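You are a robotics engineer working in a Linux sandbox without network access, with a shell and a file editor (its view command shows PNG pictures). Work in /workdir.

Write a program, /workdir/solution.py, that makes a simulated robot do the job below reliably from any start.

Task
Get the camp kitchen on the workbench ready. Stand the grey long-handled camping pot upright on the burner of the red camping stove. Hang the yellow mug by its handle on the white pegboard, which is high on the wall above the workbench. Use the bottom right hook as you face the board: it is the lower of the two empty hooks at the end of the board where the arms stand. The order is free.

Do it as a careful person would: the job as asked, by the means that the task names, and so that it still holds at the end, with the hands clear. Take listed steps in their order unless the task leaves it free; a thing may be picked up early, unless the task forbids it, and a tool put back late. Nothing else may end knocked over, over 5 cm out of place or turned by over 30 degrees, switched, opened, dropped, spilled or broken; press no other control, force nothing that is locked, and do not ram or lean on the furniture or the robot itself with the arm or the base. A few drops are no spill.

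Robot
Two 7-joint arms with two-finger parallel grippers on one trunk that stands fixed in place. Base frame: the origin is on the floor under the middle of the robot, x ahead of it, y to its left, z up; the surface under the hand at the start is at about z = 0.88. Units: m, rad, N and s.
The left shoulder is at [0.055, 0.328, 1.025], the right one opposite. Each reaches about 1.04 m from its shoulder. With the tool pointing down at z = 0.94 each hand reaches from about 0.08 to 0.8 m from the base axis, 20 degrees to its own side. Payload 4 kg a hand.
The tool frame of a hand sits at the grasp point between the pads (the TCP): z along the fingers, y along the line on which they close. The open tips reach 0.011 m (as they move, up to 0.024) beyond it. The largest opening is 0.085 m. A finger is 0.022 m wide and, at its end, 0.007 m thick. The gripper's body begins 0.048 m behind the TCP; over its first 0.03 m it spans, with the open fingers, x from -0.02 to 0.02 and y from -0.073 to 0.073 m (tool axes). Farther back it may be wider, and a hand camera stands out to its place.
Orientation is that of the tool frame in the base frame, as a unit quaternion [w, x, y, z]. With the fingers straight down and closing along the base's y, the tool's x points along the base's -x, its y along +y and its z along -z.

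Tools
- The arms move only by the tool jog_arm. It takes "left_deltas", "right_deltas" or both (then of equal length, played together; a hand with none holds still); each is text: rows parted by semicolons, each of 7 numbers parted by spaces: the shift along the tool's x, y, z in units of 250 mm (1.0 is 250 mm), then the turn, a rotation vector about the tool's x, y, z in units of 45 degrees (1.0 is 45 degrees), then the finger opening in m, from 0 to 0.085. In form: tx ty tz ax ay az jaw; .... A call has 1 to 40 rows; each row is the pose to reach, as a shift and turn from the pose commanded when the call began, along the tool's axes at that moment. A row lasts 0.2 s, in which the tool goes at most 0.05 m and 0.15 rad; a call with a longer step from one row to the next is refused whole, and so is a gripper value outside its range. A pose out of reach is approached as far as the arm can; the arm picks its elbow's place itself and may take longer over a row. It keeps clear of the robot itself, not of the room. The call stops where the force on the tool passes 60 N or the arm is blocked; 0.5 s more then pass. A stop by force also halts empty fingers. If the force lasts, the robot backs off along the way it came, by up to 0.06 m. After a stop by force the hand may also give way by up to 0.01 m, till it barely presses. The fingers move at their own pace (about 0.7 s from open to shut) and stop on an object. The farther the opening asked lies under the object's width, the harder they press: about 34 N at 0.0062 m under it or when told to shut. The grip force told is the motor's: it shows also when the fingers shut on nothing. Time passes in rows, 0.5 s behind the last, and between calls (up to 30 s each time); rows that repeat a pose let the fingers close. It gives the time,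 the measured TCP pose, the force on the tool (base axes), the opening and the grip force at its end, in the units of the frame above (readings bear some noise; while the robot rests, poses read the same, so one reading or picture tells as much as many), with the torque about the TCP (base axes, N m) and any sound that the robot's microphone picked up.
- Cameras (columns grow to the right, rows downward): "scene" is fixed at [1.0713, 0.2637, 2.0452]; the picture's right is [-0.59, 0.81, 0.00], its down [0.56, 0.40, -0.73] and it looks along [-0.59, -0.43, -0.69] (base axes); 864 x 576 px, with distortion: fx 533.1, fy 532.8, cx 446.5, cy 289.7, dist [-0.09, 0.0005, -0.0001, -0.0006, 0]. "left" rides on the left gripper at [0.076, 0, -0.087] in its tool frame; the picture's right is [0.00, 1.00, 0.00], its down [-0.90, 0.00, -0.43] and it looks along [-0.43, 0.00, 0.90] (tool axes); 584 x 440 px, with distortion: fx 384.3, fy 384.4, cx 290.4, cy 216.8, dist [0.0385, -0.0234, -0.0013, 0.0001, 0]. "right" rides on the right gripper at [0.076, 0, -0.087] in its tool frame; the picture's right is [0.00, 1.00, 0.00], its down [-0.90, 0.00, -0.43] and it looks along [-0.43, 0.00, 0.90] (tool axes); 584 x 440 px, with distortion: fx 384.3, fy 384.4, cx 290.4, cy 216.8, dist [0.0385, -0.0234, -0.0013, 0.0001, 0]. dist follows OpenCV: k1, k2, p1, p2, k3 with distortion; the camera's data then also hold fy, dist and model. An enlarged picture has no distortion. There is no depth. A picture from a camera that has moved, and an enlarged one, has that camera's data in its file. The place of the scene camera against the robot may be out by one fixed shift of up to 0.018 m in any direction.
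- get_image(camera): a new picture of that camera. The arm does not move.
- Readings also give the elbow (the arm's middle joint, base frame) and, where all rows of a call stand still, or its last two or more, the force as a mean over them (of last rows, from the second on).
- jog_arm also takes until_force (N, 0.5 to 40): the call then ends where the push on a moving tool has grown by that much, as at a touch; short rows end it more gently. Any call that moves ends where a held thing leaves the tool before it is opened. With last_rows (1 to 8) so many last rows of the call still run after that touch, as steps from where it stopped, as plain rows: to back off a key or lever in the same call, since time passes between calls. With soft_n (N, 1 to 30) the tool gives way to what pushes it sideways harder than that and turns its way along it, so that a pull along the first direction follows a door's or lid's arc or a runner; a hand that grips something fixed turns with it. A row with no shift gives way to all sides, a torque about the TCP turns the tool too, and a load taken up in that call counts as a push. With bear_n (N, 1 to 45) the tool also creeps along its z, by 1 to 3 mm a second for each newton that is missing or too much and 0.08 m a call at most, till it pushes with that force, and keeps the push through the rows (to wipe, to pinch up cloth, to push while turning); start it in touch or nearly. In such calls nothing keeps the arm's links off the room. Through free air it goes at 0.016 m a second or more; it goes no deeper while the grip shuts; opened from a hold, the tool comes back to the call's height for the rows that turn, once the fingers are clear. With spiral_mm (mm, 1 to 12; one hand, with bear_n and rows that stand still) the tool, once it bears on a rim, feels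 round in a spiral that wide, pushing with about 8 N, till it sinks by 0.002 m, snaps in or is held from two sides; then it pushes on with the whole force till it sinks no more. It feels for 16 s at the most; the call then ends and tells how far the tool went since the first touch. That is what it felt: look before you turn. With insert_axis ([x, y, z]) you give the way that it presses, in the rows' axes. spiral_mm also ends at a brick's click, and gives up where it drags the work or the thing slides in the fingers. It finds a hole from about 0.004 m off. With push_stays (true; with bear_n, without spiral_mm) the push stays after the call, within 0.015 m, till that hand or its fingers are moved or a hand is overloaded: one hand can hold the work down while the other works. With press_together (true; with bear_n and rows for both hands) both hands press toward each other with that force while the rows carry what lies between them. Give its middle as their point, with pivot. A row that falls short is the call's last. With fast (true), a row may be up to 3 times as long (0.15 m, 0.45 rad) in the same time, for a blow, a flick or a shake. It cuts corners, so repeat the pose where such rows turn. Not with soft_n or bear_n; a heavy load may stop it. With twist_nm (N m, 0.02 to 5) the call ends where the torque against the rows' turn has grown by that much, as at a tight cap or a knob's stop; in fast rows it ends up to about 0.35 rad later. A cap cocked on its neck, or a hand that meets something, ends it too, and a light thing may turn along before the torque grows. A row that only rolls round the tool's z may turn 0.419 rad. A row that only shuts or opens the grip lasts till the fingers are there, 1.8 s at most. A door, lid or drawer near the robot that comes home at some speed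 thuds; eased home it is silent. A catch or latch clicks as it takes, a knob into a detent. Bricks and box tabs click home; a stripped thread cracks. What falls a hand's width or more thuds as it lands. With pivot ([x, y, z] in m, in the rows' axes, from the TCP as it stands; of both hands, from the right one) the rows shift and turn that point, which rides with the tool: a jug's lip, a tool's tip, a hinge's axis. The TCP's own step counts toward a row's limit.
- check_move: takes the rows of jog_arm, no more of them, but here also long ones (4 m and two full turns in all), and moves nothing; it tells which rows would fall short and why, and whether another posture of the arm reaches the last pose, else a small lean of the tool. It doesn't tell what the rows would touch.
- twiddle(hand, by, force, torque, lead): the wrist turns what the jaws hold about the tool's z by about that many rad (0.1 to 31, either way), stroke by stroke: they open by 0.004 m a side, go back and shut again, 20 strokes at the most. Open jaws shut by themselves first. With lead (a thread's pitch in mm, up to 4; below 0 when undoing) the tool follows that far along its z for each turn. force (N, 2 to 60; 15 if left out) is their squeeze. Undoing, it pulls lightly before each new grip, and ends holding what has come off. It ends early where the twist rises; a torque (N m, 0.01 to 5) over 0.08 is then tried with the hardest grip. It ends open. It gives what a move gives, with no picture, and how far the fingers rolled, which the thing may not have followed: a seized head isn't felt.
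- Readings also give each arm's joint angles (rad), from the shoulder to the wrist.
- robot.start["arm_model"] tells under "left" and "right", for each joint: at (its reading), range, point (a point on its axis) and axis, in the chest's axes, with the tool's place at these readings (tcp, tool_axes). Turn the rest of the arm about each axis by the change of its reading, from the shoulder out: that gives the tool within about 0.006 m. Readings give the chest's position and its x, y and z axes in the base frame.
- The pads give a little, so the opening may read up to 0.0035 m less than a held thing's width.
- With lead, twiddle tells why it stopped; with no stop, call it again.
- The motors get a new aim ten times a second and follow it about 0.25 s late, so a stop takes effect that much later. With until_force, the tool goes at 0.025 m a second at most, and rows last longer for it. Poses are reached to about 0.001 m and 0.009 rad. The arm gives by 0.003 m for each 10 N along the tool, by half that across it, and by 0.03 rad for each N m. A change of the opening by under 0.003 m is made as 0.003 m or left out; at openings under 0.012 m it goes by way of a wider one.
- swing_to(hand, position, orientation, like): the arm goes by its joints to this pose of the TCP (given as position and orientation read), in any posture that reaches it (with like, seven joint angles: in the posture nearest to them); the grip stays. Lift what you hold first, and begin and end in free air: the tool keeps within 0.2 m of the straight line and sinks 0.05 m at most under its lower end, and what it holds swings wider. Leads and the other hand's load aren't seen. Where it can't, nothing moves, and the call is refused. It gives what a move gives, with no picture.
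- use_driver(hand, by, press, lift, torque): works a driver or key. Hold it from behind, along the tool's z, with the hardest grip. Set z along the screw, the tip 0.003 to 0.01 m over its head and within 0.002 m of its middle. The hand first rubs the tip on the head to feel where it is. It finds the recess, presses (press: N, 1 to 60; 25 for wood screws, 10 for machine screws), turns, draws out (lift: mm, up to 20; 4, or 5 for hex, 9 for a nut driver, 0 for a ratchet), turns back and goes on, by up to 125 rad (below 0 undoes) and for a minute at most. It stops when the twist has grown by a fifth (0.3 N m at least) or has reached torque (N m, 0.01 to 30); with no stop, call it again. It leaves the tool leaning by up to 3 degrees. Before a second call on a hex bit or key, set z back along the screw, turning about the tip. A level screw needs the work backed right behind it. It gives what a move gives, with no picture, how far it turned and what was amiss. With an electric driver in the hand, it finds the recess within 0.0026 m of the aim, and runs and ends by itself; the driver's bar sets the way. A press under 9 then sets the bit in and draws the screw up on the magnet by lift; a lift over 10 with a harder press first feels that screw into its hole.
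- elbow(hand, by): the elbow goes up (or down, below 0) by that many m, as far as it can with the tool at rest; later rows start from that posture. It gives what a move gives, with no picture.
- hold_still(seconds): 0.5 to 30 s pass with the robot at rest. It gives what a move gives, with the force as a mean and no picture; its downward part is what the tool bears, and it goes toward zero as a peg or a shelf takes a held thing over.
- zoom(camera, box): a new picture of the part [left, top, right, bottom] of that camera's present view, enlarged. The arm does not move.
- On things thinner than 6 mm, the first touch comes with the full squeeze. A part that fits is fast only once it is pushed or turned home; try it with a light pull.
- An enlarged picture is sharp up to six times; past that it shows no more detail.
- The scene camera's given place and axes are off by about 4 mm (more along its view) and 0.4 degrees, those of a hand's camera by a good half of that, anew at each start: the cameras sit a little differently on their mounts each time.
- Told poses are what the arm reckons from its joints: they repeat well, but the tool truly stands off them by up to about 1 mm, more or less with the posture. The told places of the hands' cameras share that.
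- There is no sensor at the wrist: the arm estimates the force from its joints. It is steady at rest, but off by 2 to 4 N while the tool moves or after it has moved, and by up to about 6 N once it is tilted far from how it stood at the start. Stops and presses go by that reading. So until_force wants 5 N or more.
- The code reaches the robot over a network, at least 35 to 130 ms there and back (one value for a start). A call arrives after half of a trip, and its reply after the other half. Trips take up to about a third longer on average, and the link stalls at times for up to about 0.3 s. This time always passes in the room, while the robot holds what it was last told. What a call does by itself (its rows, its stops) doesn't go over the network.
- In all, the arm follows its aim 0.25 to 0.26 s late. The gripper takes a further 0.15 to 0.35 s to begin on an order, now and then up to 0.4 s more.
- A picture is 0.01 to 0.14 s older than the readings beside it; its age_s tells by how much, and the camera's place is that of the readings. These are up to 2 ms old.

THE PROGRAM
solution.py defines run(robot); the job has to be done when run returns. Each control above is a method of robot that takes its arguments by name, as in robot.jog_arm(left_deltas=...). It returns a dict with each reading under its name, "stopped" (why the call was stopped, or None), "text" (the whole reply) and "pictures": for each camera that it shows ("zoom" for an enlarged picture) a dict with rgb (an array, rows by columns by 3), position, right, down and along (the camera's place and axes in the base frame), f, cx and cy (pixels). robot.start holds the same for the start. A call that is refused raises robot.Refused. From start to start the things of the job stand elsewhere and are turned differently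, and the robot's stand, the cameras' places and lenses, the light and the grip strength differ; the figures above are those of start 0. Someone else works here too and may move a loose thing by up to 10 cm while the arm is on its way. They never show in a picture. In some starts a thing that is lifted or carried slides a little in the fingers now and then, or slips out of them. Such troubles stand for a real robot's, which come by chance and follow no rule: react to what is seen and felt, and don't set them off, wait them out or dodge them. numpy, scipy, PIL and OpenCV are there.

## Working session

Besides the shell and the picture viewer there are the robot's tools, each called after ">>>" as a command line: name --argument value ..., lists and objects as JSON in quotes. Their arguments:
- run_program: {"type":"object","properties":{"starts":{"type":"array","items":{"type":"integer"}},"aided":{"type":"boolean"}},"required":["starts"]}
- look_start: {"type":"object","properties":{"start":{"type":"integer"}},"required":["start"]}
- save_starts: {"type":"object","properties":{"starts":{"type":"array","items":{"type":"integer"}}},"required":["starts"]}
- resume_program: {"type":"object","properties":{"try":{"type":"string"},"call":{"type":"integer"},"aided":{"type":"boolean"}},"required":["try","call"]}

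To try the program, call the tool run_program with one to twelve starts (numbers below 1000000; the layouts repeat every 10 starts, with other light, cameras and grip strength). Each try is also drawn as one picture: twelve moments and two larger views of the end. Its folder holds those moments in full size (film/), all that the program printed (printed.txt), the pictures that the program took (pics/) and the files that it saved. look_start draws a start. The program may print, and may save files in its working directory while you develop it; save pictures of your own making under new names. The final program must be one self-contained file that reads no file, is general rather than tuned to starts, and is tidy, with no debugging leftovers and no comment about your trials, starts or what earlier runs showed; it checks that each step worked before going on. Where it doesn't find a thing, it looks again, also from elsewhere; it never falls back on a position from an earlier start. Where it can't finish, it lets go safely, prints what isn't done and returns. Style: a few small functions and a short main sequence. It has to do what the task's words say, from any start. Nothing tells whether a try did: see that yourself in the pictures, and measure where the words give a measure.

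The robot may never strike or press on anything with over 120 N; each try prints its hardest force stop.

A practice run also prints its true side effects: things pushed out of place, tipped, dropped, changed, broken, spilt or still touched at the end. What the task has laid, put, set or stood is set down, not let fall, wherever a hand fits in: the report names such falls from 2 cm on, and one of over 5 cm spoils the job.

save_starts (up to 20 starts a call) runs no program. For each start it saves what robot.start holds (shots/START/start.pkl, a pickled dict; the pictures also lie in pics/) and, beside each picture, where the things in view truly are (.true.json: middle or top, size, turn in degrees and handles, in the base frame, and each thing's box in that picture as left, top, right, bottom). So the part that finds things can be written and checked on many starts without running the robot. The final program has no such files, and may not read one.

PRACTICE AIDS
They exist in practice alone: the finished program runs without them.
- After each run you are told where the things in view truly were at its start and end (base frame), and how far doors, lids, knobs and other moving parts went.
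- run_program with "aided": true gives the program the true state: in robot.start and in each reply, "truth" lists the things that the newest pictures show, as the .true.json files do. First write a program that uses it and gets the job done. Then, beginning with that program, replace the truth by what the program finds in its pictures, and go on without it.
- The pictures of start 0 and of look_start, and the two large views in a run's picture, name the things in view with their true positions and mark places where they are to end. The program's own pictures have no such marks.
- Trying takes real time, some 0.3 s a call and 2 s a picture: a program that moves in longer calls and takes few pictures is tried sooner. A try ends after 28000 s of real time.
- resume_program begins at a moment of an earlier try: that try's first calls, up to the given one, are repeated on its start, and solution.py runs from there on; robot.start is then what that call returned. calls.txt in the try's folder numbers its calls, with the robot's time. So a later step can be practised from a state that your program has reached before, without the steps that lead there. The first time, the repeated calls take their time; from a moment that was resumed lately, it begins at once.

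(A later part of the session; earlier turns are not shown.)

>>> run_program --starts '[22,23,33,41]' --aided true

```text
start 22: the program ran to its end; ended at 371 s after 137 calls; force stops 0; side effects: none; picture: runs/023_start22/film.png
truly, at the start (base frame, m): camping pot middle [0.424, -0.17, 0.923], turned 110.0 degrees; butane table stove trivet top [0.515, -0.46, 0.983], turned 180.0 degrees; mug middle [0.78, -0.189, 0.936], turned -90.0 degrees; bottom right pegboard hook top [0.632, -0.621, 1.553], turned 180.0 degrees; butane table stove knob middle [0.355, -0.321, 0.918], turned to 0.0 degrees (shut 0.0, open 180.0); butane canister middle [0.353, -0.46, 0.922], turned 180.0 degrees; butane table stove canister lock middle [0.333, -0.522, 0.936], slid to 0.0 (shut 0.0, open 0.016); butane table stove middle [0.47, -0.46, 0.931], turned 180.0 degrees; empty seltzer can middle [0.58, -0.21, 0.941], turned -20.0 degrees; chalk drawer middle [0.384, -0.612, 1.278], slid to 0.0 (shut 0.0, open 0.105); felt pads drawer middle [0.281, -0.612, 1.278], slid to 0.0 (shut 0.0, open 0.105); empty seltzer can middle [0.58, -0.13, 0.941], turned -90.0 degrees; eyelets drawer middle [0.384, -0.612, 1.346], slid to 0.0 (shut 0.0, open 0.105); rivets drawer middle [0.281, -0.612, 1.346], slid to 0.0 (shut 0.0, open 0.105); shims drawer middle [0.178, -0.612, 1.278], slid to 0.0 (shut 0.0, open 0.105); can crusher lever middle [0.731, -0.379, 1.231], turned to 88.0 degrees (shut 0.0, open 88.0)
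truly, at the end (base frame, m): camping pot middle [0.473, -0.419, 1.026], turned -141.0 degrees; butane table stove trivet top [0.515, -0.46, 0.983], turned 180.0 degrees; mug middle [0.635, -0.614, 1.509], turned -168.0 degrees; bottom right pegboard hook top [0.632, -0.621, 1.553], turned 180.0 degrees; chalk drawer middle [0.384, -0.612, 1.278], slid to 0.0 (shut 0.0, open 0.105); felt pads drawer middle [0.281, -0.612, 1.278], slid to 0.0 (shut 0.0, open 0.105); eyelets drawer middle [0.384, -0.612, 1.346], slid to 0.0 (shut 0.0, open 0.105); rivets drawer middle [0.281, -0.612, 1.346], slid to 0.0 (shut 0.0, open 0.105); fuses drawer middle [0.384, -0.612, 1.414], slid to 0.0 (shut 0.0, open 0.105); butane table stove knob middle [0.355, -0.321, 0.918], turned to 0.0 degrees (shut 0.0, open 180.0); shims drawer middle [0.178, -0.612, 1.278], slid to 0.0 (shut 0.0, open 0.105); wire nuts drawer middle [0.281, -0.612, 1.414], slid to 0.0 (shut 0.0, open 0.105); butane canister middle [0.353, -0.46, 0.922], turned 180.0 degrees; butane table stove canister lock middle [0.333, -0.522, 0.936], slid to 0.0 (shut 0.0, open 0.016); cotters drawer middle [0.178, -0.612, 1.346], slid to 0.0 (shut 0.0, open 0.105); butane table stove middle [0.47, -0.46, 0.931], turned 180.0 degrees
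truly, parts that move: butane table stove knob turns from 0 (shut) to 180 (open) degrees: 0 at the start, 0 to 0 on the way, 0 at the end; butane table stove canister lock slides from 0 (shut) to 16 (open) mm: 0 at the start, 0 to 0 on the way, 0 at the end; chalk drawer slides from 0 (shut) to 105 (open) mm: 0 at the start, 0 to 0 on the way, 0 at the end; felt pads drawer slides from 0 (shut) to 105 (open) mm: 0 at the start, 0 to 0 on the way, 0 at the end; eyelets drawer slides from 0 (shut) to 105 (open) mm: 0 at the start, 0 to 0 on the way, 0 at the end; rivets drawer slides from 0 (shut) to 105 (open) mm: 0 at the start, 0 to 0 on the way, 0 at the end; shims drawer slides from 0 (shut) to 105 (open) mm: 0 at the start, 0 to 0 on the way, 0 at the end; can crusher lever turns from 0 (shut) to 88 (open) degrees: 88 at the start, 88 to 88 on the way, 88 at the end

start 23: the program ran to its end; ended at 350 s after 134 calls; force stops 0; side effects: none; picture: runs/023_start23/film.png
truly, at the start (base frame, m): camping pot middle [0.474, -0.12, 0.923], turned 110.0 degrees; butane table stove trivet top [0.565, -0.41, 0.983], turned 180.0 degrees; mug middle [0.83, -0.139, 0.936], turned -90.0 degrees; bottom right pegboard hook top [0.682, -0.571, 1.553], turned 180.0 degrees; butane table stove knob middle [0.405, -0.271, 0.918], turned to 0.0 degrees (shut 0.0, open 180.0); butane canister middle [0.403, -0.41, 0.922], turned 180.0 degrees; butane table stove canister lock middle [0.383, -0.472, 0.936], slid to 0.0 (shut 0.0, open 0.016); felt pads drawer middle [0.331, -0.562, 1.278], slid to 0.0 (shut 0.0, open 0.105); chalk drawer middle [0.434, -0.562, 1.278], slid to 0.0 (shut 0.0, open 0.105); butane table stove middle [0.52, -0.41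, 0.931], turned 180.0 degrees; shims drawer middle [0.228, -0.562, 1.278], slid to 0.0 (shut 0.0, open 0.105); rivets drawer middle [0.331, -0.562, 1.346], slid to 0.0 (shut 0.0, open 0.105); eyelets drawer middle [0.434, -0.562, 1.346], slid to 0.0 (shut 0.0, open 0.105); cotters drawer middle [0.228, -0.562, 1.346], slid to 0.0 (shut 0.0, open 0.105); empty seltzer can middle [0.63, -0.16, 0.941], turned -20.0 degrees; wire nuts drawer middle [0.331, -0.562, 1.414], slid to 0.0 (shut 0.0, open 0.105)
truly, at the end (base frame, m): camping pot middle [0.506, -0.396, 1.026], turned -100.0 degrees; butane table stove trivet top [0.565, -0.413, 0.983], turned -179.0 degrees; mug middle [0.687, -0.563, 1.509], turned -10.0 degrees; bottom right pegboard hook top [0.682, -0.571, 1.553], turned 180.0 degrees; can crusher lever middle [0.781, -0.329, 1.231], turned to 88.0 degrees (shut 0.0, open 88.0); chalk drawer middle [0.434, -0.562, 1.278], slid to 0.0 (shut 0.0, open 0.105); eyelets drawer middle [0.434, -0.562, 1.346], slid to 0.0 (shut 0.0, open 0.105); fuses drawer middle [0.434, -0.562, 1.414], slid to 0.0 (shut 0.0, open 0.105); can crusher ram middle [0.8, -0.25, 1.108], slid to 0.115 (shut 0.0, open 0.115); felt pads drawer middle [0.331, -0.562, 1.278], slid to 0.0 (shut 0.0, open 0.105); rivets drawer middle [0.331, -0.562, 1.346], slid to 0.0 (shut 0.0, open 0.105); screws drawer middle [0.434, -0.562, 1.482], slid to 0.0 (shut 0.0, open 0.105); wire nuts drawer middle [0.331, -0.562, 1.414], slid to 0.0 (shut 0.0, open 0.105); butane table stove middle [0.52, -0.414, 0.931], turned -179.0 degrees; braces drawer middle [0.434, -0.562, 1.55], slid to 0.0 (shut 0.0, open 0.105); anchors drawer middle [0.331, -0.562, 1.482], slid to 0.0 (shut 0.0, open 0.105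)
truly, parts that move: butane table stove knob turns from 0 (shut) to 180 (open) degrees: 0 at the start, 0 to 0 on the way, 0 at the end; butane table stove canister lock slides from 0 (shut) to 16 (open) mm: 0 at the start, 0 to 0 on the way, 0 at the end; felt pads drawer slides from 0 (shut) to 105 (open) mm: 0 at the start, 0 to 0 on the way, 0 at the end; chalk drawer slides from 0 (shut) to 105 (open) mm: 0 at the start, 0 to 0 on the way, 0 at the end; shims drawer slides from 0 (shut) to 105 (open) mm: 0 at the start, 0 to 0 on the way, 0 at the end; rivets drawer slides from 0 (shut) to 105 (open) mm: 0 at the start, 0 to 0 on the way, 0 at the end; eyelets drawer slides from 0 (shut) to 105 (open) mm: 0 at the start, 0 to 0 on the way, 0 at the end; cotters drawer slides from 0 (shut) to 105 (open) mm: 0 at the start, 0 to 0 on the way, 0 at the end

start 33: the program ran to its end; ended at 1040 s after 450 calls; force stops 0; side effects: bench can was pushed out of place; picture: runs/023_start33/film.png
truly, at the start (base frame, m): camping pot middle [0.474, -0.12, 0.923], turned 110.0 degrees; butane table stove trivet top [0.565, -0.41, 0.983], turned 180.0 degrees; mug middle [0.83, -0.139, 0.936], turned -90.0 degrees; bottom right pegboard hook top [0.682, -0.571, 1.553], turned 180.0 degrees; butane table stove knob middle [0.405, -0.271, 0.918], turned to 0.0 degrees (shut 0.0, open 180.0); butane canister middle [0.403, -0.41, 0.922], turned 180.0 degrees; butane table stove canister lock middle [0.383, -0.472, 0.936], slid to 0.0 (shut 0.0, open 0.016); felt pads drawer middle [0.331, -0.562, 1.278], slid to 0.0 (shut 0.0, open 0.105); chalk drawer middle [0.434, -0.562, 1.278], slid to 0.0 (shut 0.0, open 0.105); butane table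 stove middle [0.52, -0.41, 0.931], turned 180.0 degrees; shims drawer middle [0.228, -0.562, 1.278], slid to 0.0 (shut 0.0, open 0.105); rivets drawer middle [0.331, -0.562, 1.346], slid to 0.0 (shut 0.0, open 0.105); eyelets drawer middle [0.434, -0.562, 1.346], slid to 0.0 (shut 0.0, open 0.105); cotters drawer middle [0.228, -0.562, 1.346], slid to 0.0 (shut 0.0, open 0.105); empty seltzer can middle [0.63, -0.16, 0.941], turned -20.0 degrees; wire nuts drawer middle [0.331, -0.562, 1.414], slid to 0.0 (shut 0.0, open 0.105)
truly, at the end (base frame, m): camping pot middle [0.52, -0.421, 1.026], turned -100.0 degrees; mug middle [1.039, -0.116, 0.928], turned -12.0 degrees; bottom right pegboard hook top [0.682, -0.571, 1.553], turned 180.0 degrees; can crusher ram middle [0.8, -0.25, 1.108], slid to 0.1147 (shut 0.0, open 0.115); cardboard offcut middle [1.2, -0.19, 0.965], turned -90.0 degrees; wind-up lantern switch middle [1.028, -0.335, 0.924], slid to 0.0 (shut 0.0, open 0.016); can crusher lever middle [0.781, -0.329, 1.231], turned to 87.7 degrees (shut 0.0, open 88.0); cardboard offcut middle [1.2, -0.238, 0.965], turned -90.0 degrees; wind-up lantern middle [1.018, -0.408, 1.017], turned 180.0 degrees; letter stand middle [1.2, -0.22, 0.91], turned -90.0 degrees; wind-up lantern crank middle [0.915, -0.41, 0.908], turned to -0.0 degrees (shut 0.0, open 360.0); empty seltzer can middle [0.677, -0.167, 0.912], turned -75.0 degrees; empty seltzer can middle [0.642, -0.106, 0.941], turned -115.0 degrees; label printer print button middle [0.775, -0.46, 0.958], slid to -0.0 (shut 0.0, open 0.002); label printer middle [0.8, -0.448, 0.917], turned -180.0 degrees
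truly, parts that move: butane table stove knob turns from 0 (shut) to 180 (open) degrees: 0 at the start, 0 to 3 on the way, 3 at the end; butane table stove canister lock slides from 0 (shut) to 16 (open) mm: 0 at the start, 0 to 0 on the way, 0 at the end; felt pads drawer slides from 0 (shut) to 105 (open) mm: 0 at the start, 0 to 0 on the way, 0 at the end; chalk drawer slides from 0 (shut) to 105 (open) mm: 0 at the start, 0 to 0 on the way, 0 at the end; shims drawer slides from 0 (shut) to 105 (open) mm: 0 at the start, 0 to 0 on the way, 0 at the end; rivets drawer slides from 0 (shut) to 105 (open) mm: 0 at the start, 0 to 0 on the way, 0 at the end; eyelets drawer slides from 0 (shut) to 105 (open) mm: 0 at the start, 0 to 0 on the way, 0 at the end; cotters drawer slides from 0 (shut) to 105 (open) mm: 0 at the start, 0 to 0 on the way, 0 at the end
Setback, standing the pot on the burner: it slipped out of the fingers
NOT DONE, standing the pot on the burner: it was not to be seen on the bench
Setback, hanging the mug: something is in the hand's way
Setback, hanging the mug: the arm did not get there
Setback, hanging the mug: the arm did not get there
Setback, hanging the mug: the arm did not get there
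Setback, hanging the mug: it slipped out of the fingers
Setback, hanging the mug: the arm did not get there
Setback, hanging the mug: something is in the hand's way
Setback, hanging the mug: the arm did not get there
NOT DONE, hanging the mug: too many tries went wrong

start 41: the program ran to its end; ended at 947 s after 359 calls; force stops 0; side effects: none; picture: runs/023_start41/film.png
truly, at the start (base frame, m): camping pot middle [0.424, -0.12, 0.923], turned 110.0 degrees; butane table stove trivet top [0.515, -0.41, 0.983], turned 180.0 degrees; mug middle [0.78, -0.139, 0.936], turned -90.0 degrees; bottom right pegboard hook top [0.632, -0.571, 1.553], turned 180.0 degrees; butane table stove knob middle [0.355, -0.271, 0.918], turned to 0.0 degrees (shut 0.0, open 180.0); butane canister middle [0.353, -0.41, 0.922], turned 180.0 degrees; butane table stove canister lock middle [0.333, -0.472, 0.936], slid to 0.0 (shut 0.0, open 0.016); butane table stove middle [0.47, -0.41, 0.931], turned 180.0 degrees; chalk drawer middle [0.384, -0.562, 1.278], slid to 0.0 (shut 0.0, open 0.105); felt pads drawer middle [0.281, -0.562, 1.278], slid to 0.0 (shut 0.0, open 0.105); eyelets drawer middle [0.384, -0.562, 1.346], slid to 0.0 (shut 0.0, open 0.105); rivets drawer middle [0.281, -0.562, 1.346], slid to 0.0 (shut 0.0, open 0.105); empty seltzer can middle [0.58, -0.16, 0.941], turned -20.0 degrees; shims drawer middle [0.178, -0.562, 1.278], slid to 0.0 (shut 0.0, open 0.105); fuses drawer middle [0.384, -0.562, 1.414], slid to 0.0 (shut 0.0, open 0.105); cotters drawer middle [0.178, -0.562, 1.346], slid to 0.0 (shut 0.0, open 0.105)
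truly, at the end (base frame, m): camping pot middle [0.458, -0.397, 1.026], turned -100.0 degrees; butane table stove trivet top [0.515, -0.412, 0.983], turned -180.0 degrees; mug middle [0.627, -0.563, 1.509], turned -29.0 degrees; bottom right pegboard hook top [0.632, -0.571, 1.553], turned 180.0 degrees; chalk drawer middle [0.384, -0.562, 1.278], slid to 0.0 (shut 0.0, open 0.105); eyelets drawer middle [0.384, -0.562, 1.346], slid to 0.0 (shut 0.0, open 0.105); fuses drawer middle [0.384, -0.562, 1.414], slid to 0.0 (shut 0.0, open 0.105); felt pads drawer middle [0.281, -0.562, 1.278], slid to 0.0 (shut 0.0, open 0.105); rivets drawer middle [0.281, -0.562, 1.346], slid to 0.0 (shut 0.0, open 0.105); can crusher lever middle [0.731, -0.329, 1.231], turned to 88.0 degrees (shut 0.0, open 88.0); wire nuts drawer middle [0.281, -0.562, 1.414], slid to 0.0 (shut 0.0, open 0.105); screws drawer middle [0.384, -0.562, 1.482], slid to 0.0 (shut 0.0, open 0.105); shims drawer middle [0.178, -0.562, 1.278], slid to 0.0 (shut 0.0, open 0.105); anchors drawer middle [0.281, -0.562, 1.482], slid to 0.0 (shut 0.0, open 0.105); cotters drawer middle [0.178, -0.562, 1.346], slid to 0.0 (shut 0.0, open 0.105); butane table stove middle [0.47, -0.412, 0.931], turned -180.0 degrees
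truly, parts that move: butane table stove knob turns from 0 (shut) to 180 (open) degrees: 0 at the start, 0 to 0 on the way, 0 at the end; butane table stove canister lock slides from 0 (shut) to 16 (open) mm: 0 at the start, 0 to 0 on the way, 0 at the end; chalk drawer slides from 0 (shut) to 105 (open) mm: 0 at the start, 0 to 0 on the way, 0 at the end; felt pads drawer slides from 0 (shut) to 105 (open) mm: 0 at the start, 0 to 0 on the way, 0 at the end; eyelets drawer slides from 0 (shut) to 105 (open) mm: 0 at the start, 0 to 0 on the way, 0 at the end; rivets drawer slides from 0 (shut) to 105 (open) mm: 0 at the start, 0 to 0 on the way, 0 at the end; shims drawer slides from 0 (shut) to 105 (open) mm: 0 at the start, 0 to 0 on the way, 0 at the end; fuses drawer slides from 0 (shut) to 105 (open) mm: 0 at the start, 0 to 0 on the way, 0 at the end
Setback, hanging the mug: it is not where it was
Setback, hanging the mug: it slipped out of the fingers
Setback, hanging the mug: it slipped out of the fingers
Setback, hanging the mug: it slipped out of the fingers
Setback, hanging the mug: something is in the hand's way
Setback, hanging the mug: it slipped out of the fingers
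Setback, hanging the mug: it slipped out of the fingers
Setback, hanging the mug: it slipped out of the fingers
Setback, hanging the mug: it slipped out of the fingers
```

```bash
cd /workdir; cat dev/sm.sh dev/mg.sh dev/ev.sh; W=210; cut -c1-230 runs/023_start33/log.txt | sed -n 18,75p
```

```text
#!/bin/sh
# summary of runs: setbacks, stops, refusals
for d in /workdir/runs/$1*; do echo "== $(basename $d) calls $(wc -l < $d/calls.txt)"; grep -n "PRINT\|Error\|REFUSED\|STOP\|$2" $d/log.txt | grep -v "set_down.*as much as\|REFUSED\|thread_mug glide.*as much as" | sed 's/ F \[[^]]*\]//; s/ q \[[^]]*\]//; s/, /,/g; s/ w 0\./ w/; s/stopped in row//; s/(right hand)//; s/the force on the tool changed by as much as.*/touch/; s/it found no way.*//' | cut -c1-210; done
#!/bin/sh
# mg.sh run [pattern]: the mug part of a log, short
for d in /workdir/runs/$1*; do echo "== $(basename $d)"; awk '/low_way/{f=1} f' $d/log.txt | grep -v "locate swing\|bench_map\|open glide\|let_go\|locate look\|REFUSED\|hunches" | grep "${2:-.}" | sed 's/ F \[[^]]*\]//; s/ q \[[^]]*\]//; s/, /,/g; s/ w 0\./ w/; s/stopped in row//; s/(right hand)//; s/the force on the tool changed by as much as.*/touch/; s/the held thing left.*/left/; s/PRINT Setback,[a-z ]*: /  !! /; s/pot\[[0-9.,-]*,1.026\] y[0-9.-]* t0 //; s/^ *#/#/; s/\(0\.[0-9][0-9][0-9]\)[0-9]/\1/g; s/0\.\([0-9]\)/.\1/g' | cut -c1-${W:-200} | head -${3:-70}; done
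#!/bin/sh
# lines just before each setback
for d in /workdir/runs/$1*; do echo "== $(basename $d)"; grep -B${2:-1} "PRINT" $d/log.txt | grep -v "^--" | sed 's/ F \[[^]]*\]//; s/ q \[[^]]*\]//; s/, /,/g; s/ w 0\./ w/; s/stopped in row//; s/(right hand)//; s/the force on the tool changed by as much as.*/touch/; s/the held thing left.*/left/; s/PRINT Setback,[a-z ]*: /  !! /; s/pot\[[0-9.,-]*,1.026\] y[0-9.-]* t0 //; s/^ *#/#/' | cut -c1-170 | head -${3:-40}; done
   #13 t37 measure_hook swing (0.5404 -0.2997 1.3802 y28 t73) w 0.0851 q [-1.7, -0.7, -1.8, 1.6, 1.3, 1.2, -0.2] e-0.07 F [1.8, 3.3, 0.6] pot[0.474, -0.12, 0.923] y110.0 t0 mug[0.83, -0.139, 0.936] y-90.0 t0 
refine in calibrate -> (-0.0014 0.0006 0.0017 y0 t0) 0.52
refine in measure_hook -> (0.6816 -0.5303 1.5697 y0 t0) 0.63
   #14 pic 07 locate hunches pot[0.474, -0.12, 0.923] y110.0 t0 mug[0.83, -0.139, 0.936] y-90.0 t0
   #15 t42 locate swing (0.4861 -0.2174 1.2804 y4 t119) w 0.0851 q [-1.9, -0.7, -1.9, 0.9, 0.4, 1.8, -0.1] e-0.06 F [0.6, 4.4, 0.7] pot[0.474, -0.12, 0.923] y110.0 t0 mug[0.83, -0.139, 0.936] y-90.0 t0 
   #16 t45 locate swing (0.4316 -0.1350 1.1798 y-35 t165) w 0.0851 q [-1.7, -0.5, -1.5, 1.2, -0.4, 1.7, -0.6] e-0.12 F [-0.2, 2.6, 1.3] pot[0.474, -0.12, 0.923] y110.0 t0 mug[0.83, -0.139, 0.936] y-90.0 t0 
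   #17 pic 08 locate look pot[0.474, -0.12, 0.923] y110.0 t0 mug[0.83, -0.139, 0.936] y-90.0 t0
recognise in locate -> (0.4195 -0.1406 0.8795 y20 t0) 0.54
   #18 t50 locate swing (0.4214 -0.1495 1.1790 y-80 t165) w 0.0851 q [-1.8, -0.6, -1.7, 1.1, -0.4, 1.9, -1.4] e-0.10 F [0.7, 2.0, 0.9] pot[0.474, -0.12, 0.923] y110.0 t0 mug[0.83, -0.139, 0.936] y-90.0 t0 
   #19 pic 09 locate look pot[0.474, -0.12, 0.923] y110.0 t0 mug[0.83, -0.139, 0.936] y-90.0 t0
recognise in locate -> (0.4193 -0.1404 0.8803 y20 t0) 0.52
   #20 pic 10 locate hunches pot[0.474, -0.12, 0.923] y110.0 t0 mug[0.83, -0.139, 0.936] y-90.0 t0
   #21 t57 locate swing (0.4915 -0.2593 1.1802 y-80 t160) w 0.0851 q [-2.1, -0.6, -1.7, 1.1, -0.3, 1.8, -1.2] e-0.12 F [-0.7, 3.0, -1.5] pot[0.474, -0.12, 0.923] y110.0 t0 mug[0.83, -0.139, 0.936] y-90.0 t0 
   #22 t59 locate swing (0.5614 -0.3688 1.1816 y-80 t154) w 0.0851 q [-2.5, -0.7, -1.8, 0.9, -0.3, 1.7, -1.0] e-0.15 F [0.0, 2.2, -0.2] pot[0.474, -0.12, 0.923] y110.0 t0 mug[0.83, -0.139, 0.936] y-90.0 t0 
   #23 pic 11 locate look pot[0.474, -0.12, 0.923] y110.0 t0 mug[0.83, -0.139, 0.936] y-90.0 t0
recognise in locate -> (0.5638 -0.4096 0.9844 y60 t0) 0.57
   #24 t62 locate swing (0.5061 -0.3693 1.1742 y-35 t144) w 0.0851 q [-1.7, -0.5, -1.2, 1.6, -0.4, 1.1, -0.2] e-0.13 F [1.3, 2.9, 0.3] pot[0.474, -0.12, 0.923] y110.0 t0 mug[0.83, -0.139, 0.936] y-90.0 t0 
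   #25 pic 12 locate look pot[0.474, -0.12, 0.923] y110.0 t0 mug[0.83, -0.139, 0.936] y-90.0 t0
recognise in locate -> (0.5642 -0.4096 0.9884 y120 t0) 0.55
plan in stand_pot -> (0.0554 -0.0403 0.0570 y-126 t180) (0.5642 -0.4096 0.9884 y170 t0)
   #26 t65 open glide (0.5063 -0.3691 1.1742 y-35 t144) w 0.0399 q [-1.7, -0.5, -1.2, 1.6, -0.4, 1.1, -0.2] e-0.13 F [2.2, 1.7, -0.1] pot[0.474, -0.12, 0.923] y110.0 t0 mug[0.83, -0.139, 0.936] y-90.0 t0 
   #27 t70 take swing (0.4855 -0.1594 1.1196 y-106 t180) w 0.0399 q [-2.1, -0.6, -1.7, 1.2, -0.7, 1.8, -1.7] e-0.10 F [0.7, 1.1, -2.2] pot[0.474, -0.12, 0.923] y110.0 t0 mug[0.83, -0.139, 0.936] y-90.0 t0 
   #28 t76 take glide (0.4841 -0.1596 0.9975 y-106 t180) w 0.0399 q [-2.1, -0.7, -1.7, 1.5, -0.7, 1.5, -1.5] e-0.07 F [0.1, 1.4, -0.9] pot[0.474, -0.12, 0.923] y110.0 t0 mug[0.83, -0.139, 0.936] y-90.0 t0 
   #29 pic 13 take look pot[0.474, -0.12, 0.923] y110.0 t0 mug[0.83, -0.139, 0.936] y-90.0 t0
refine in take -> (0.4194 -0.1392 0.8803 y20 t0) 0.63
   #30 t77 take glide (0.4847 -0.1589 0.9723 y-106 t180) w 0.0399 q [-2.1, -0.8, -1.8, 1.5, -0.8, 1.5, -1.5] e-0.06 F [-0.4, 1.1, -0.8] pot[0.474, -0.12, 0.923] y110.0 t0 mug[0.83, -0.139, 0.936] y-90.0 t0 
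   #31 pic 14 take look pot[0.474, -0.12, 0.923] y110.0 t0 mug[0.83, -0.139, 0.936] y-90.0 t0
refine in take -> (0.4195 -0.1395 0.8803 y20 t0) 0.61
   #32 t80 take glide (0.4854 -0.1587 0.9372 y-106 t180) w 0.0399 q [-2.1, -0.8, -1.8, 1.6, -0.8, 1.4, -1.5] e-0.05 F [-1.7, 1.2, -0.1] pot[0.474, -0.12, 0.923] y110.0 t0 mug[0.83, -0.139, 0.936] y-90.0 t0 
   #33 t81 shut glide (0.4844 -0.1590 0.9384 y-106 t179) w 0.0027 q [-2.1, -0.8, -1.8, 1.6, -0.8, 1.4, -1.5] e-0.05 F [-2.7, 0.6, 2.8] pot[0.478, -0.122, 0.924] y110.0 t1 mug[0.83, -0.139, 0.936] y-90.0 t0 
   #34 t82 take glide (0.4857 -0.1589 0.9520 y-106 t179) w 0.0027 q [-2.1, -0.8, -1.8, 1.6, -0.8, 1.4, -1.5] e-0.06 F [-0.6, 1.4, -3.2] pot[0.479, -0.122, 0.937] y110.0 t4 mug[0.83, -0.139, 0.936] y-90.0 t0 
   #35 t84 stand_pot glide (0.4626 -0.1681 0.9975 y-54 t180) w 0.0 q [-2.1, -0.6, -1.9, 1.6, -0.6, 1.4, -0.7] e-0.11 F [1.1, 1.4, -0.8] pot[0.438, -0.138, 0.923] y142.0 t0 mug[0.83, -0.139, 0.936] y-90.0 t0 STOP stopped in row 9 (
PRINT Setback, standing the pot on the burner: it slipped out of the fingers
   #36 t86 open glide (0.4624 -0.1679 0.9975 y-54 t180) w 0.0399 q [-2.1, -0.6, -1.9, 1.6, -0.6, 1.4, -0.7] e-0.11 F [0.8, 1.6, -0.7] pot[0.438, -0.138, 0.923] y142.0 t0 mug[0.83, -0.139, 0.936] y-90.0 t0 
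   #37 t88 let_go glide (0.4622 -0.1683 1.0578 y-54 t180) w 0.0399 q [-2.1, -0.5, -1.9, 1.4, -0.5, 1.5, -0.8] e-0.13 F [-0.7, 3.1, 0.3] pot[0.438, -0.138, 0.923] y142.0 t0 mug[0.83, -0.139, 0.936] y-90.0 t0 
   #38 t89 let_go glide (0.4623 -0.1679 1.1197 y-54 t180) w 0.0399 q [-2.1, -0.5, -1.9, 1.3, -0.5, 1.7, -0.8] e-0.14 F [0.0, 1.6, -2.7] pot[0.438, -0.138, 0.923] y142.0 t0 mug[0.83, -0.139, 0.936] y-90.0 t0 
   #39 t90 open glide (0.4623 -0.1679 1.1195 y-54 t180) w 0.0851 q [-2.1, -0.5, -1.9, 1.3, -0.5, 1.7, -0.8] e-0.14 F [0.0, 1.6, -2.7] pot[0.438, -0.138, 0.923] y142.0 t0 mug[0.83, -0.139, 0.936] y-90.0 t0 
   #40 t92 locate swing (0.4269 -0.1455 1.1804 y-35 t165) w 0.0851 q [-1.6, -0.5, -1.5, 1.3, -0.4, 1.7, -0.6] e-0.12 F [1.1, -0.1, 0.4] pot[0.438, -0.138, 0.923] y142.0 t0 mug[0.83, -0.139, 0.936] y-90.0 t0 
   #41 pic 15 locate look pot[0.438, -0.138, 0.923] y142.0 t0 mug[0.83, -0.139, 0.936] y-90.0 t0
recognise in locate -> (0.4027 -0.1837 0.8808 y52 t0) 0.55
   #42 t98 locate swing (0.4045 -0.1931 1.1808 y-80 t165) w 0.0851 q [-1.8, -0.5, -1.5, 1.2, -0.3, 1.8, -1.3] e-0.11 F [0.3, 2.6, -0.5] pot[0.438, -0.138, 0.923] y142.0 t0 mug[0.83, -0.139, 0.936] y-90.0 t0 
   #43 pic 16 locate look pot[0.438, -0.138, 0.923] y142.0 t0 mug[0.83, -0.139, 0.936] y-90.0 t0
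recognise in locate -> (0.4023 -0.1833 0.8811 y52 t0) 0.54
   #44 t104 locate swing (0.5586 -0.3769 1.1864 y-80 t154) w 0.0851 q [-2.5, -0.7, -1.8, 0.9, -0.3, 1.7, -1.0] e-0.15 F [0.5, 2.1, -1.5] pot[0.438, -0.138, 0.923] y142.0 t0 mug[0.83, -0.139, 0.936] y-90.0 t0 
   #45 pic 17 locate look pot[0.438, -0.138, 0.923] y142.0 t0 mug[0.83, -0.139, 0.936] y-90.0 t0
recognise in locate -> (0.5639 -0.4097 0.9850 y-120 t0) 0.57
   #46 t108 locate swing (0.5067 -0.3694 1.1751 y-35 t144) w 0.0851 q [-1.7, -0.5, -1.2, 1.6, -0.4, 1.1, -0.1] e-0.13 F [1.0, 1.7, 1.6] pot[0.438, -0.138, 0.923] y142.0 t0 mug[0.83, -0.139, 0.936] y-90.0 t0 
   #47 pic 18 locate look pot[0.438, -0.138, 0.923] y142.0 t0 mug[0.83, -0.139, 0.936] y-90.0 t0
recognise in locate -> (0.5642 -0.4098 0.9876 y60 t0) 0.54
plan in stand_pot -> (0.0554 -0.0403 0.0570 y-126 t180) (0.5642 -0.4098 0.9876 y170 t0)
   #48 t111 open glide (0.5067 -0.3694 1.1751 y-35 t144) w 0.0403 q [-1.7, -0.5, -1.2, 1.6, -0.4, 1.1, -0.1] e-0.13 F [1.0, 1.7, 1.7] pot[0.438, -0.138, 0.923] y142.0 t0 mug[0.83, -0.139, 0.936] y-90.0 t0 
   #49 t114 take swing (0.4685 -0.1644 1.1197 y-74 t180) w 0.0403 q [-2.1, -0.6, -1.7, 1.2, -0.6, 1.8, -1.1] e-0.12 F [0.4, 1.6, 0.0] pot[0.438, -0.138, 0.923] y142.0 t0 mug[0.83, -0.139, 0.936] y-90.0 t0 
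   #50 t120 take glide (0.4679 -0.1653 0.9978 y-74 t180) w 0.0403 q [-2.0, -0.7, -1.8, 1.6, -0.7, 1.5, -1.0] e-0.08 F [-1.0, 3.0, -0.7] pot[0.438, -0.138, 0.923] y142.0 t0 mug[0.83, -0.139, 0.936] y-90.0 t0 
   #51 pic 19 take look pot[0.438, -0.138, 0.923] y142.0 t0 mug[0.83, -0.139, 0.936] y-90.0 t0
refine in take -> (0.4025 -0.1823 0.8811 y52 t0) 0.64
   #52 t121 take glide (0.4688 -0.1643 0.9739 y-74 t180) w 0.0403 q [-2.0, -0.7, -1.8, 1.6, -0.7, 1.4, -1.0] e-0.07 F [0.8, 2.3, -0.3] pot[0.438, -0.138, 0.923] y142.0 t0 mug[0.83, -0.139, 0.936] y-90.0 t0 
   #53 pic 20 take look pot[0.438, -0.138, 0.923] y142.0 t0 mug[0.83, -0.139, 0.936] y-90.0 t0
refine in take -> (0.4027 -0.1822 0.8811 y52 t0) 0.62
```

View /workdir/runs/023_start33/film.png

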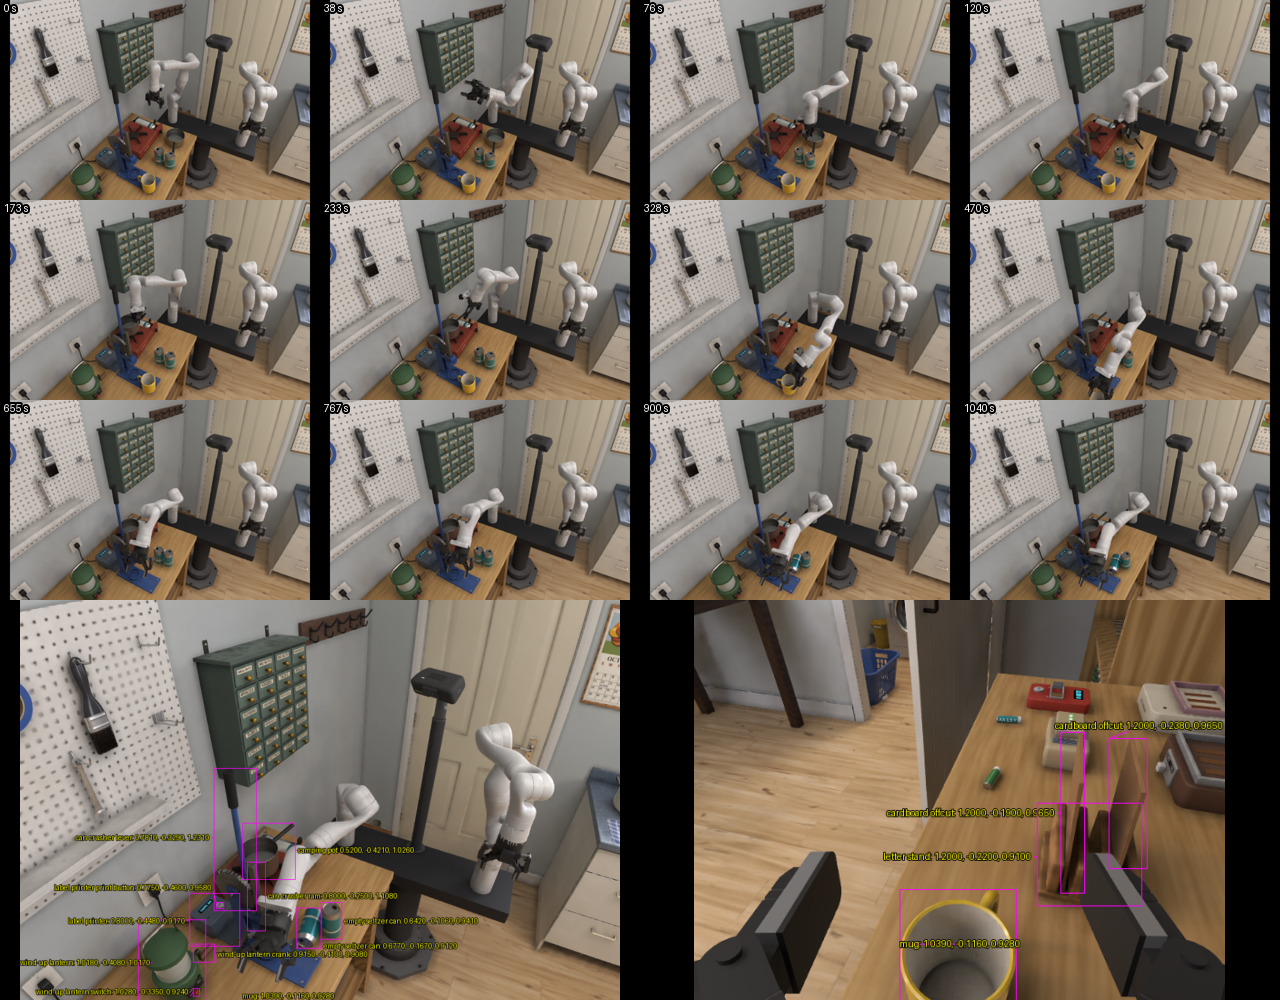

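```bash
cd /workdir; sed -n 76,135p runs/023_start33/log.txt | sed 's/ F \[[^]]*\]//; s/, /,/g; s/mug\[.*t0//' | cut -c1-170
```

```text
   #54 t124 take glide (0.4687 -0.1653 0.9379 y-74 t180) w 0.0403 q [-2.1,-0.8,-1.8,1.7,-0.7,1.3,-0.9] e-0.06 pot[0.438,-0.138,0.923] y142.0 t0  
   #55 t125 shut glide (0.4680 -0.1652 0.9392 y-74 t179) w 0.0027 q [-2.1,-0.8,-1.8,1.6,-0.7,1.4,-0.9] e-0.06 pot[0.442,-0.137,0.924] y142.0 t1  
   #56 t126 take glide (0.4684 -0.1645 0.9533 y-74 t180) w 0.0049 q [-2.0,-0.7,-1.8,1.6,-0.7,1.4,-1.0] e-0.07 pot[0.443,-0.136,0.923] y142.0 t0  
   #57 t132 stand_pot glide (0.5135 -0.3591 1.0796 y44 t179) w 0.003 q [-2.7,-0.5,-2.2,1.3,-0.4,1.6,1.2] e-0.23 pot[0.5,-0.395,1.031] y-100.0 t5  MOVED  stove [0.008,-0.0
   #58 t133 set_down glide (0.5168 -0.3618 1.0794 y44 t180) w 0.003 q [-2.7,-0.5,-2.2,1.3,-0.4,1.6,1.2] e-0.23 pot[0.503,-0.398,1.031] y-101.0 t5  MOVED  stove [0.011,-0.
   #59 t134 set_down glide (0.5165 -0.3617 1.0776 y44 t179) w 0.0027 q [-2.7,-0.5,-2.2,1.3,-0.4,1.5,1.2] e-0.23 pot[0.503,-0.398,1.03] y-101.0 t4  MOVED  stove [0.012,-0.
   #60 t135 open glide (0.5164 -0.3615 1.0786 y44 t179) w 0.0399 q [-2.7,-0.5,-2.2,1.3,-0.4,1.5,1.2] e-0.23 pot[0.501,-0.396,1.026] y-101.0 t0  MOVED  stove [0.012,-0.032
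   #61 t137 let_go glide (0.5163 -0.3616 1.1383 y44 t179) w 0.0399 q [-2.7,-0.5,-2.2,1.1,-0.4,1.7,1.2] e-0.24 pot[0.501,-0.396,1.026] y-101.0 t0  MOVED  stove [0.012,-0.0
   #62 t138 let_go glide (0.5173 -0.3609 1.1383 y44 t179) w 0.0399 q [-2.7,-0.5,-2.2,1.1,-0.4,1.7,1.2] e-0.24 pot[0.501,-0.396,1.026] y-101.0 t0  MOVED  stove [0.012,-0.0
   #63 t139 open glide (0.5171 -0.3606 1.1386 y44 t180) w 0.0847 q [-2.8,-0.5,-2.2,1.1,-0.4,1.7,1.2] e-0.24 pot[0.501,-0.396,1.026] y-101.0 t0  MOVED  stove [0.012,-0.032
   #64 t144 locate swing (0.5072 -0.3696 1.2764 y-35 t144) w 0.0847 q [-1.8,-0.4,-1.2,1.3,-0.3,1.4,-0.2] e-0.16 pot[0.501,-0.396,1.026] y-101.0 t0  
   #65 pic 21 locate look pot[0.501,-0.396,1.026] y-101.0 t0 
recognise in locate -> (0.5573 -0.4062 0.9818 y169 t0) 0.61
   #66 t150 locate swing (0.5460 -0.3409 1.2713 y-80 t145) w 0.0847 q [-2.4,-0.6,-1.9,0.6,-0.1,1.9,-1.1] e-0.16 pot[0.501,-0.396,1.026] y-101.0 t0  MOVED  stove [0.012,-0
   #67 pic 22 locate look pot[0.501,-0.396,1.026] y-101.0 t0  MOVED  stove [0.012,-0.032,0.0]
recognise in locate -> (0.5570 -0.4064 0.9820 y169 t0) 0.63
   #68 pic 23 follow_burner look pot[0.501,-0.396,1.026] y-101.0 t0  MOVED  stove [0.012,-0.032,0.0]
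refine in follow_burner -> (0.5795 -0.4336 0.9876 y60 t0) 0.26
plan in stand_pot -> (0.0554 -0.0403 0.0570 y-126 t180) (0.5795 -0.4336 0.9876 y170 t0)
   #69 t156 open glide (0.5457 -0.3406 1.2716 y-80 t145) w 0.0395 q [-2.4,-0.6,-1.9,0.6,-0.1,1.9,-1.1] e-0.16 pot[0.501,-0.396,1.026] y-101.0 t0  MOVED  stove [0.012,-0.0
   #70 t164 take swing (0.5104 -0.3561 1.1202 y43 t180) w 0.0395 q [-2.6,-0.6,-1.8,1.2,-0.6,1.8,1.4] e-0.18 pot[0.501,-0.396,1.026] y-101.0 t0  MOVED  stove [0.012,-0.032
   #71 t166 take glide (0.5103 -0.3565 1.0983 y43 t180) w 0.0395 q [-2.5,-0.6,-1.8,1.3,-0.6,1.7,1.4] e-0.18 pot[0.501,-0.396,1.026] y-101.0 t0  MOVED  stove [0.012,-0.032
   #72 pic 24 take look pot[0.501,-0.396,1.026] y-101.0 t0  MOVED  stove [0.012,-0.032,0.0] MOVED nister [0.003,-0.001,0.0]
refine in take -> (0.5576 -0.4052 0.9820 y169 t0) 0.48
   #73 t167 take glide (0.5105 -0.3555 1.0747 y43 t180) w 0.0395 q [-2.5,-0.6,-1.8,1.3,-0.6,1.7,1.4] e-0.17 pot[0.501,-0.396,1.026] y-101.0 t0  MOVED  stove [0.012,-0.032
   #74 pic 25 take look pot[0.501,-0.396,1.026] y-101.0 t0  MOVED  stove [0.012,-0.032,0.0] MOVED nister [0.003,-0.001,0.0]
refine in take -> (0.5573 -0.4048 0.9820 y169 t0) 0.45
   #75 t169 take glide (0.5096 -0.3552 1.0386 y43 t180) w 0.0395 q [-2.5,-0.7,-1.8,1.4,-0.6,1.6,1.4] e-0.16 pot[0.501,-0.396,1.026] y-101.0 t0  MOVED  stove [0.012,-0.032
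   #76 t171 shut glide (0.5103 -0.3554 1.0400 y43 t179) w 0.0027 q [-2.5,-0.7,-1.8,1.4,-0.6,1.5,1.4] e-0.16 pot[0.498,-0.392,1.027] y-101.0 t1  MOVED  stove [0.012,-0.032
   #77 t172 take glide (0.5095 -0.3560 1.0540 y43 t180) w 0.0027 q [-2.5,-0.6,-1.8,1.4,-0.6,1.6,1.4] e-0.17 pot[0.497,-0.392,1.041] y-101.0 t3  MOVED  stove [0.012,-0.032
   #78 t173 stand_pot glide (0.5320 -0.3837 1.0799 y44 t180) w 0.0027 q [-2.6,-0.7,-1.8,1.2,-0.6,1.7,1.4] e-0.19 pot[0.52,-0.42,1.067] y-100.0 t3  MOVED  stove [0.012,-0.
   #79 t174 set_down glide (0.5318 -0.3839 1.0795 y44 t180) w 0.0027 q [-2.6,-0.7,-1.8,1.2,-0.6,1.7,1.4] e-0.19 pot[0.52,-0.42,1.066] y-100.0 t3  MOVED  stove [0.012,-0.0
   #80 t178 set_down glide (0.5326 -0.3845 1.0420 y44 t179) w 0.0027 q [-2.6,-0.7,-1.8,1.3,-0.7,1.6,1.5] e-0.18 pot[0.521,-0.421,1.029] y-100.0 t2  MOVED  stove [0.012,-0
   #81 t179 open glide (0.5326 -0.3845 1.0420 y44 t180) w 0.0399 q [-2.6,-0.7,-1.8,1.3,-0.7,1.6,1.5] e-0.18 pot[0.52,-0.421,1.026] y-100.0 t0  MOVED  stove [0.012,-0.032,
   #82 t181 let_go glide (0.5321 -0.3845 1.1019 y44 t180) w 0.0399 q [-2.7,-0.7,-1.8,1.2,-0.6,1.8,1.4] e-0.20 pot[0.52,-0.421,1.026] y-100.0 t0  MOVED  stove [0.012,-0.03
   #83 t181 let_go glide (0.5328 -0.3854 1.1200 y44 t180) w 0.0399 q [-2.7,-0.6,-1.8,1.1,-0.6,1.8,1.4] e-0.20 pot[0.52,-0.421,1.026] y-100.0 t0  MOVED  stove [0.012,-0.03
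   #84 t183 open glide (0.5324 -0.3852 1.1195 y44 t180) w 0.0851 q [-2.7,-0.6,-1.8,1.1,-0.7,1.8,1.4] e-0.20 pot[0.52,-0.421,1.026] y-100.0 t0  MOVED  stove [0.012,-0.032,
   #85 t191 locate swing (0.5669 -0.3611 1.2751 y-80 t143) w 0.0851 q [-2.5,-0.7,-1.9,0.6,-0.1,1.9,-1.0] e-0.17 pot[0.52,-0.421,1.026] y-100.0 t0  MOVED  stove [0.012,-0.
   #86 pic 26 locate look pot[0.52,-0.421,1.026] y-100.0 t0  MOVED  stove [0.012,-0.032,0.0]
recognise in locate -> (0.5754 -0.4308 0.9816 y169 t0) 0.69
   #87 t197 locate swing (0.4863 -0.3682 1.2532 y-35 t133) w 0.0851 q [-1.4,-0.5,-1.0,1.6,-0.2,1.0,-0.3] e-0.14 pot[0.52,-0.421,1.026] y-100.0 t0  
   #88 pic 27 locate look pot[0.52,-0.421,1.026] y-100.0 t0 
recognise in locate -> (0.5758 -0.4308 0.9828 y169 t0) 0.60
   #89 pic 28 follow_burner look pot[0.52,-0.421,1.026] y-100.0 t0 
refine in follow_burner -> (0.5846 -0.4097 0.9876 y60 t0) 0.03
refine in follow_burner -> (0.4948 -0.3078 0.9876 y60 t0) 0.09
   #90 t206 locate swing (0.5587 -0.3773 1.1860 y-80 t154) w 0.0851 q [-2.5,-0.6,-1.8,0.9,-0.3,1.7,-1.0] e-0.16 pot[0.52,-0.421,1.026] y-100.0 t0  MOVED  stove [0.012,-0.
   #91 pic 29 locate look pot[0.52,-0.421,1.026] y-100.0 t0  MOVED  stove [0.012,-0.032,0.0] MOVED nister [0.003,-0.001,0.0]
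recognise in locate -> (0.4182 -0.4971 0.9927 y63 t0) 0.04
   #92 pic 30 locate hunches pot[0.52,-0.421,1.026] y-100.0 t0  MOVED  stove [0.012,-0.032,0.0] MOVED nister [0.003,-0.001,0.0]
   #93 t209 locate swing (0.4333 -0.3649 1.1826 y-80 t155) w 0.0851 q [-1.9,-0.5,-1.4,1.4,-0.2,1.6,-1.0] e-0.13 pot[0.52,-0.421,1.026] y-100.0 t0  MOVED nister [0.003,-0.
   #94 pic 31 locate look pot[0.52,-0.421,1.026] y-100.0 t0  MOVED nister [0.003,-0.001,0.0] MOVED  stove [0.012,-0.032,0.0]
recognise in locate -> (0.6117 -0.2788 0.9934 y142 t0) 0.09
   #95 t212 locate swing (0.4274 -0.2046 1.1204 y-35 t165) w 0.0851 q [-1.6,-0.5,-1.4,1.5,-0.4,1.5,-0.4] e-0.11 pot[0.52,-0.421,1.026] y-100.0 t0  MOVED nister [0.003,-0.
   #96 pic 32 locate look pot[0.52,-0.421,1.026] y-100.0 t0  MOVED nister [0.003,-0.001,0.0] MOVED  stove [0.012,-0.032,0.0]
recognise in locate -> (0.4139 -0.3872 0.9866 y21 t0) 0.08
   #97 t215 locate swing (0.5383 -0.3544 1.1198 y-80 t145) w 0.0851 q [-2.2,-0.7,-1.7,1.3,-0.1,1.4,-1.1] e-0.10 pot[0.52,-0.421,1.026] y-100.0 t0  MOVED  stove [0.012,-0.
   #98 pic 33 locate look pot[0.52,-0.421,1.026] y-100.0 t0  MOVED  stove [0.012,-0.032,0.0] MOVED nister [0.003,-0.001,0.0]
recognise in locate -> (0.4961 -0.2928 0.9644 y-127 t0) 0.09
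   #99 t217 locate swing (0.5917 -0.2249 1.1196 y-58 t141) w 0.0851 q [-2.0,-0.8,-1.8,1.2,-0.2,1.3,-1.0] e-0.06 pot[0.52,-0.421,1.026] y-100.0 t0  MOVED  stove [0.012,-0.
```

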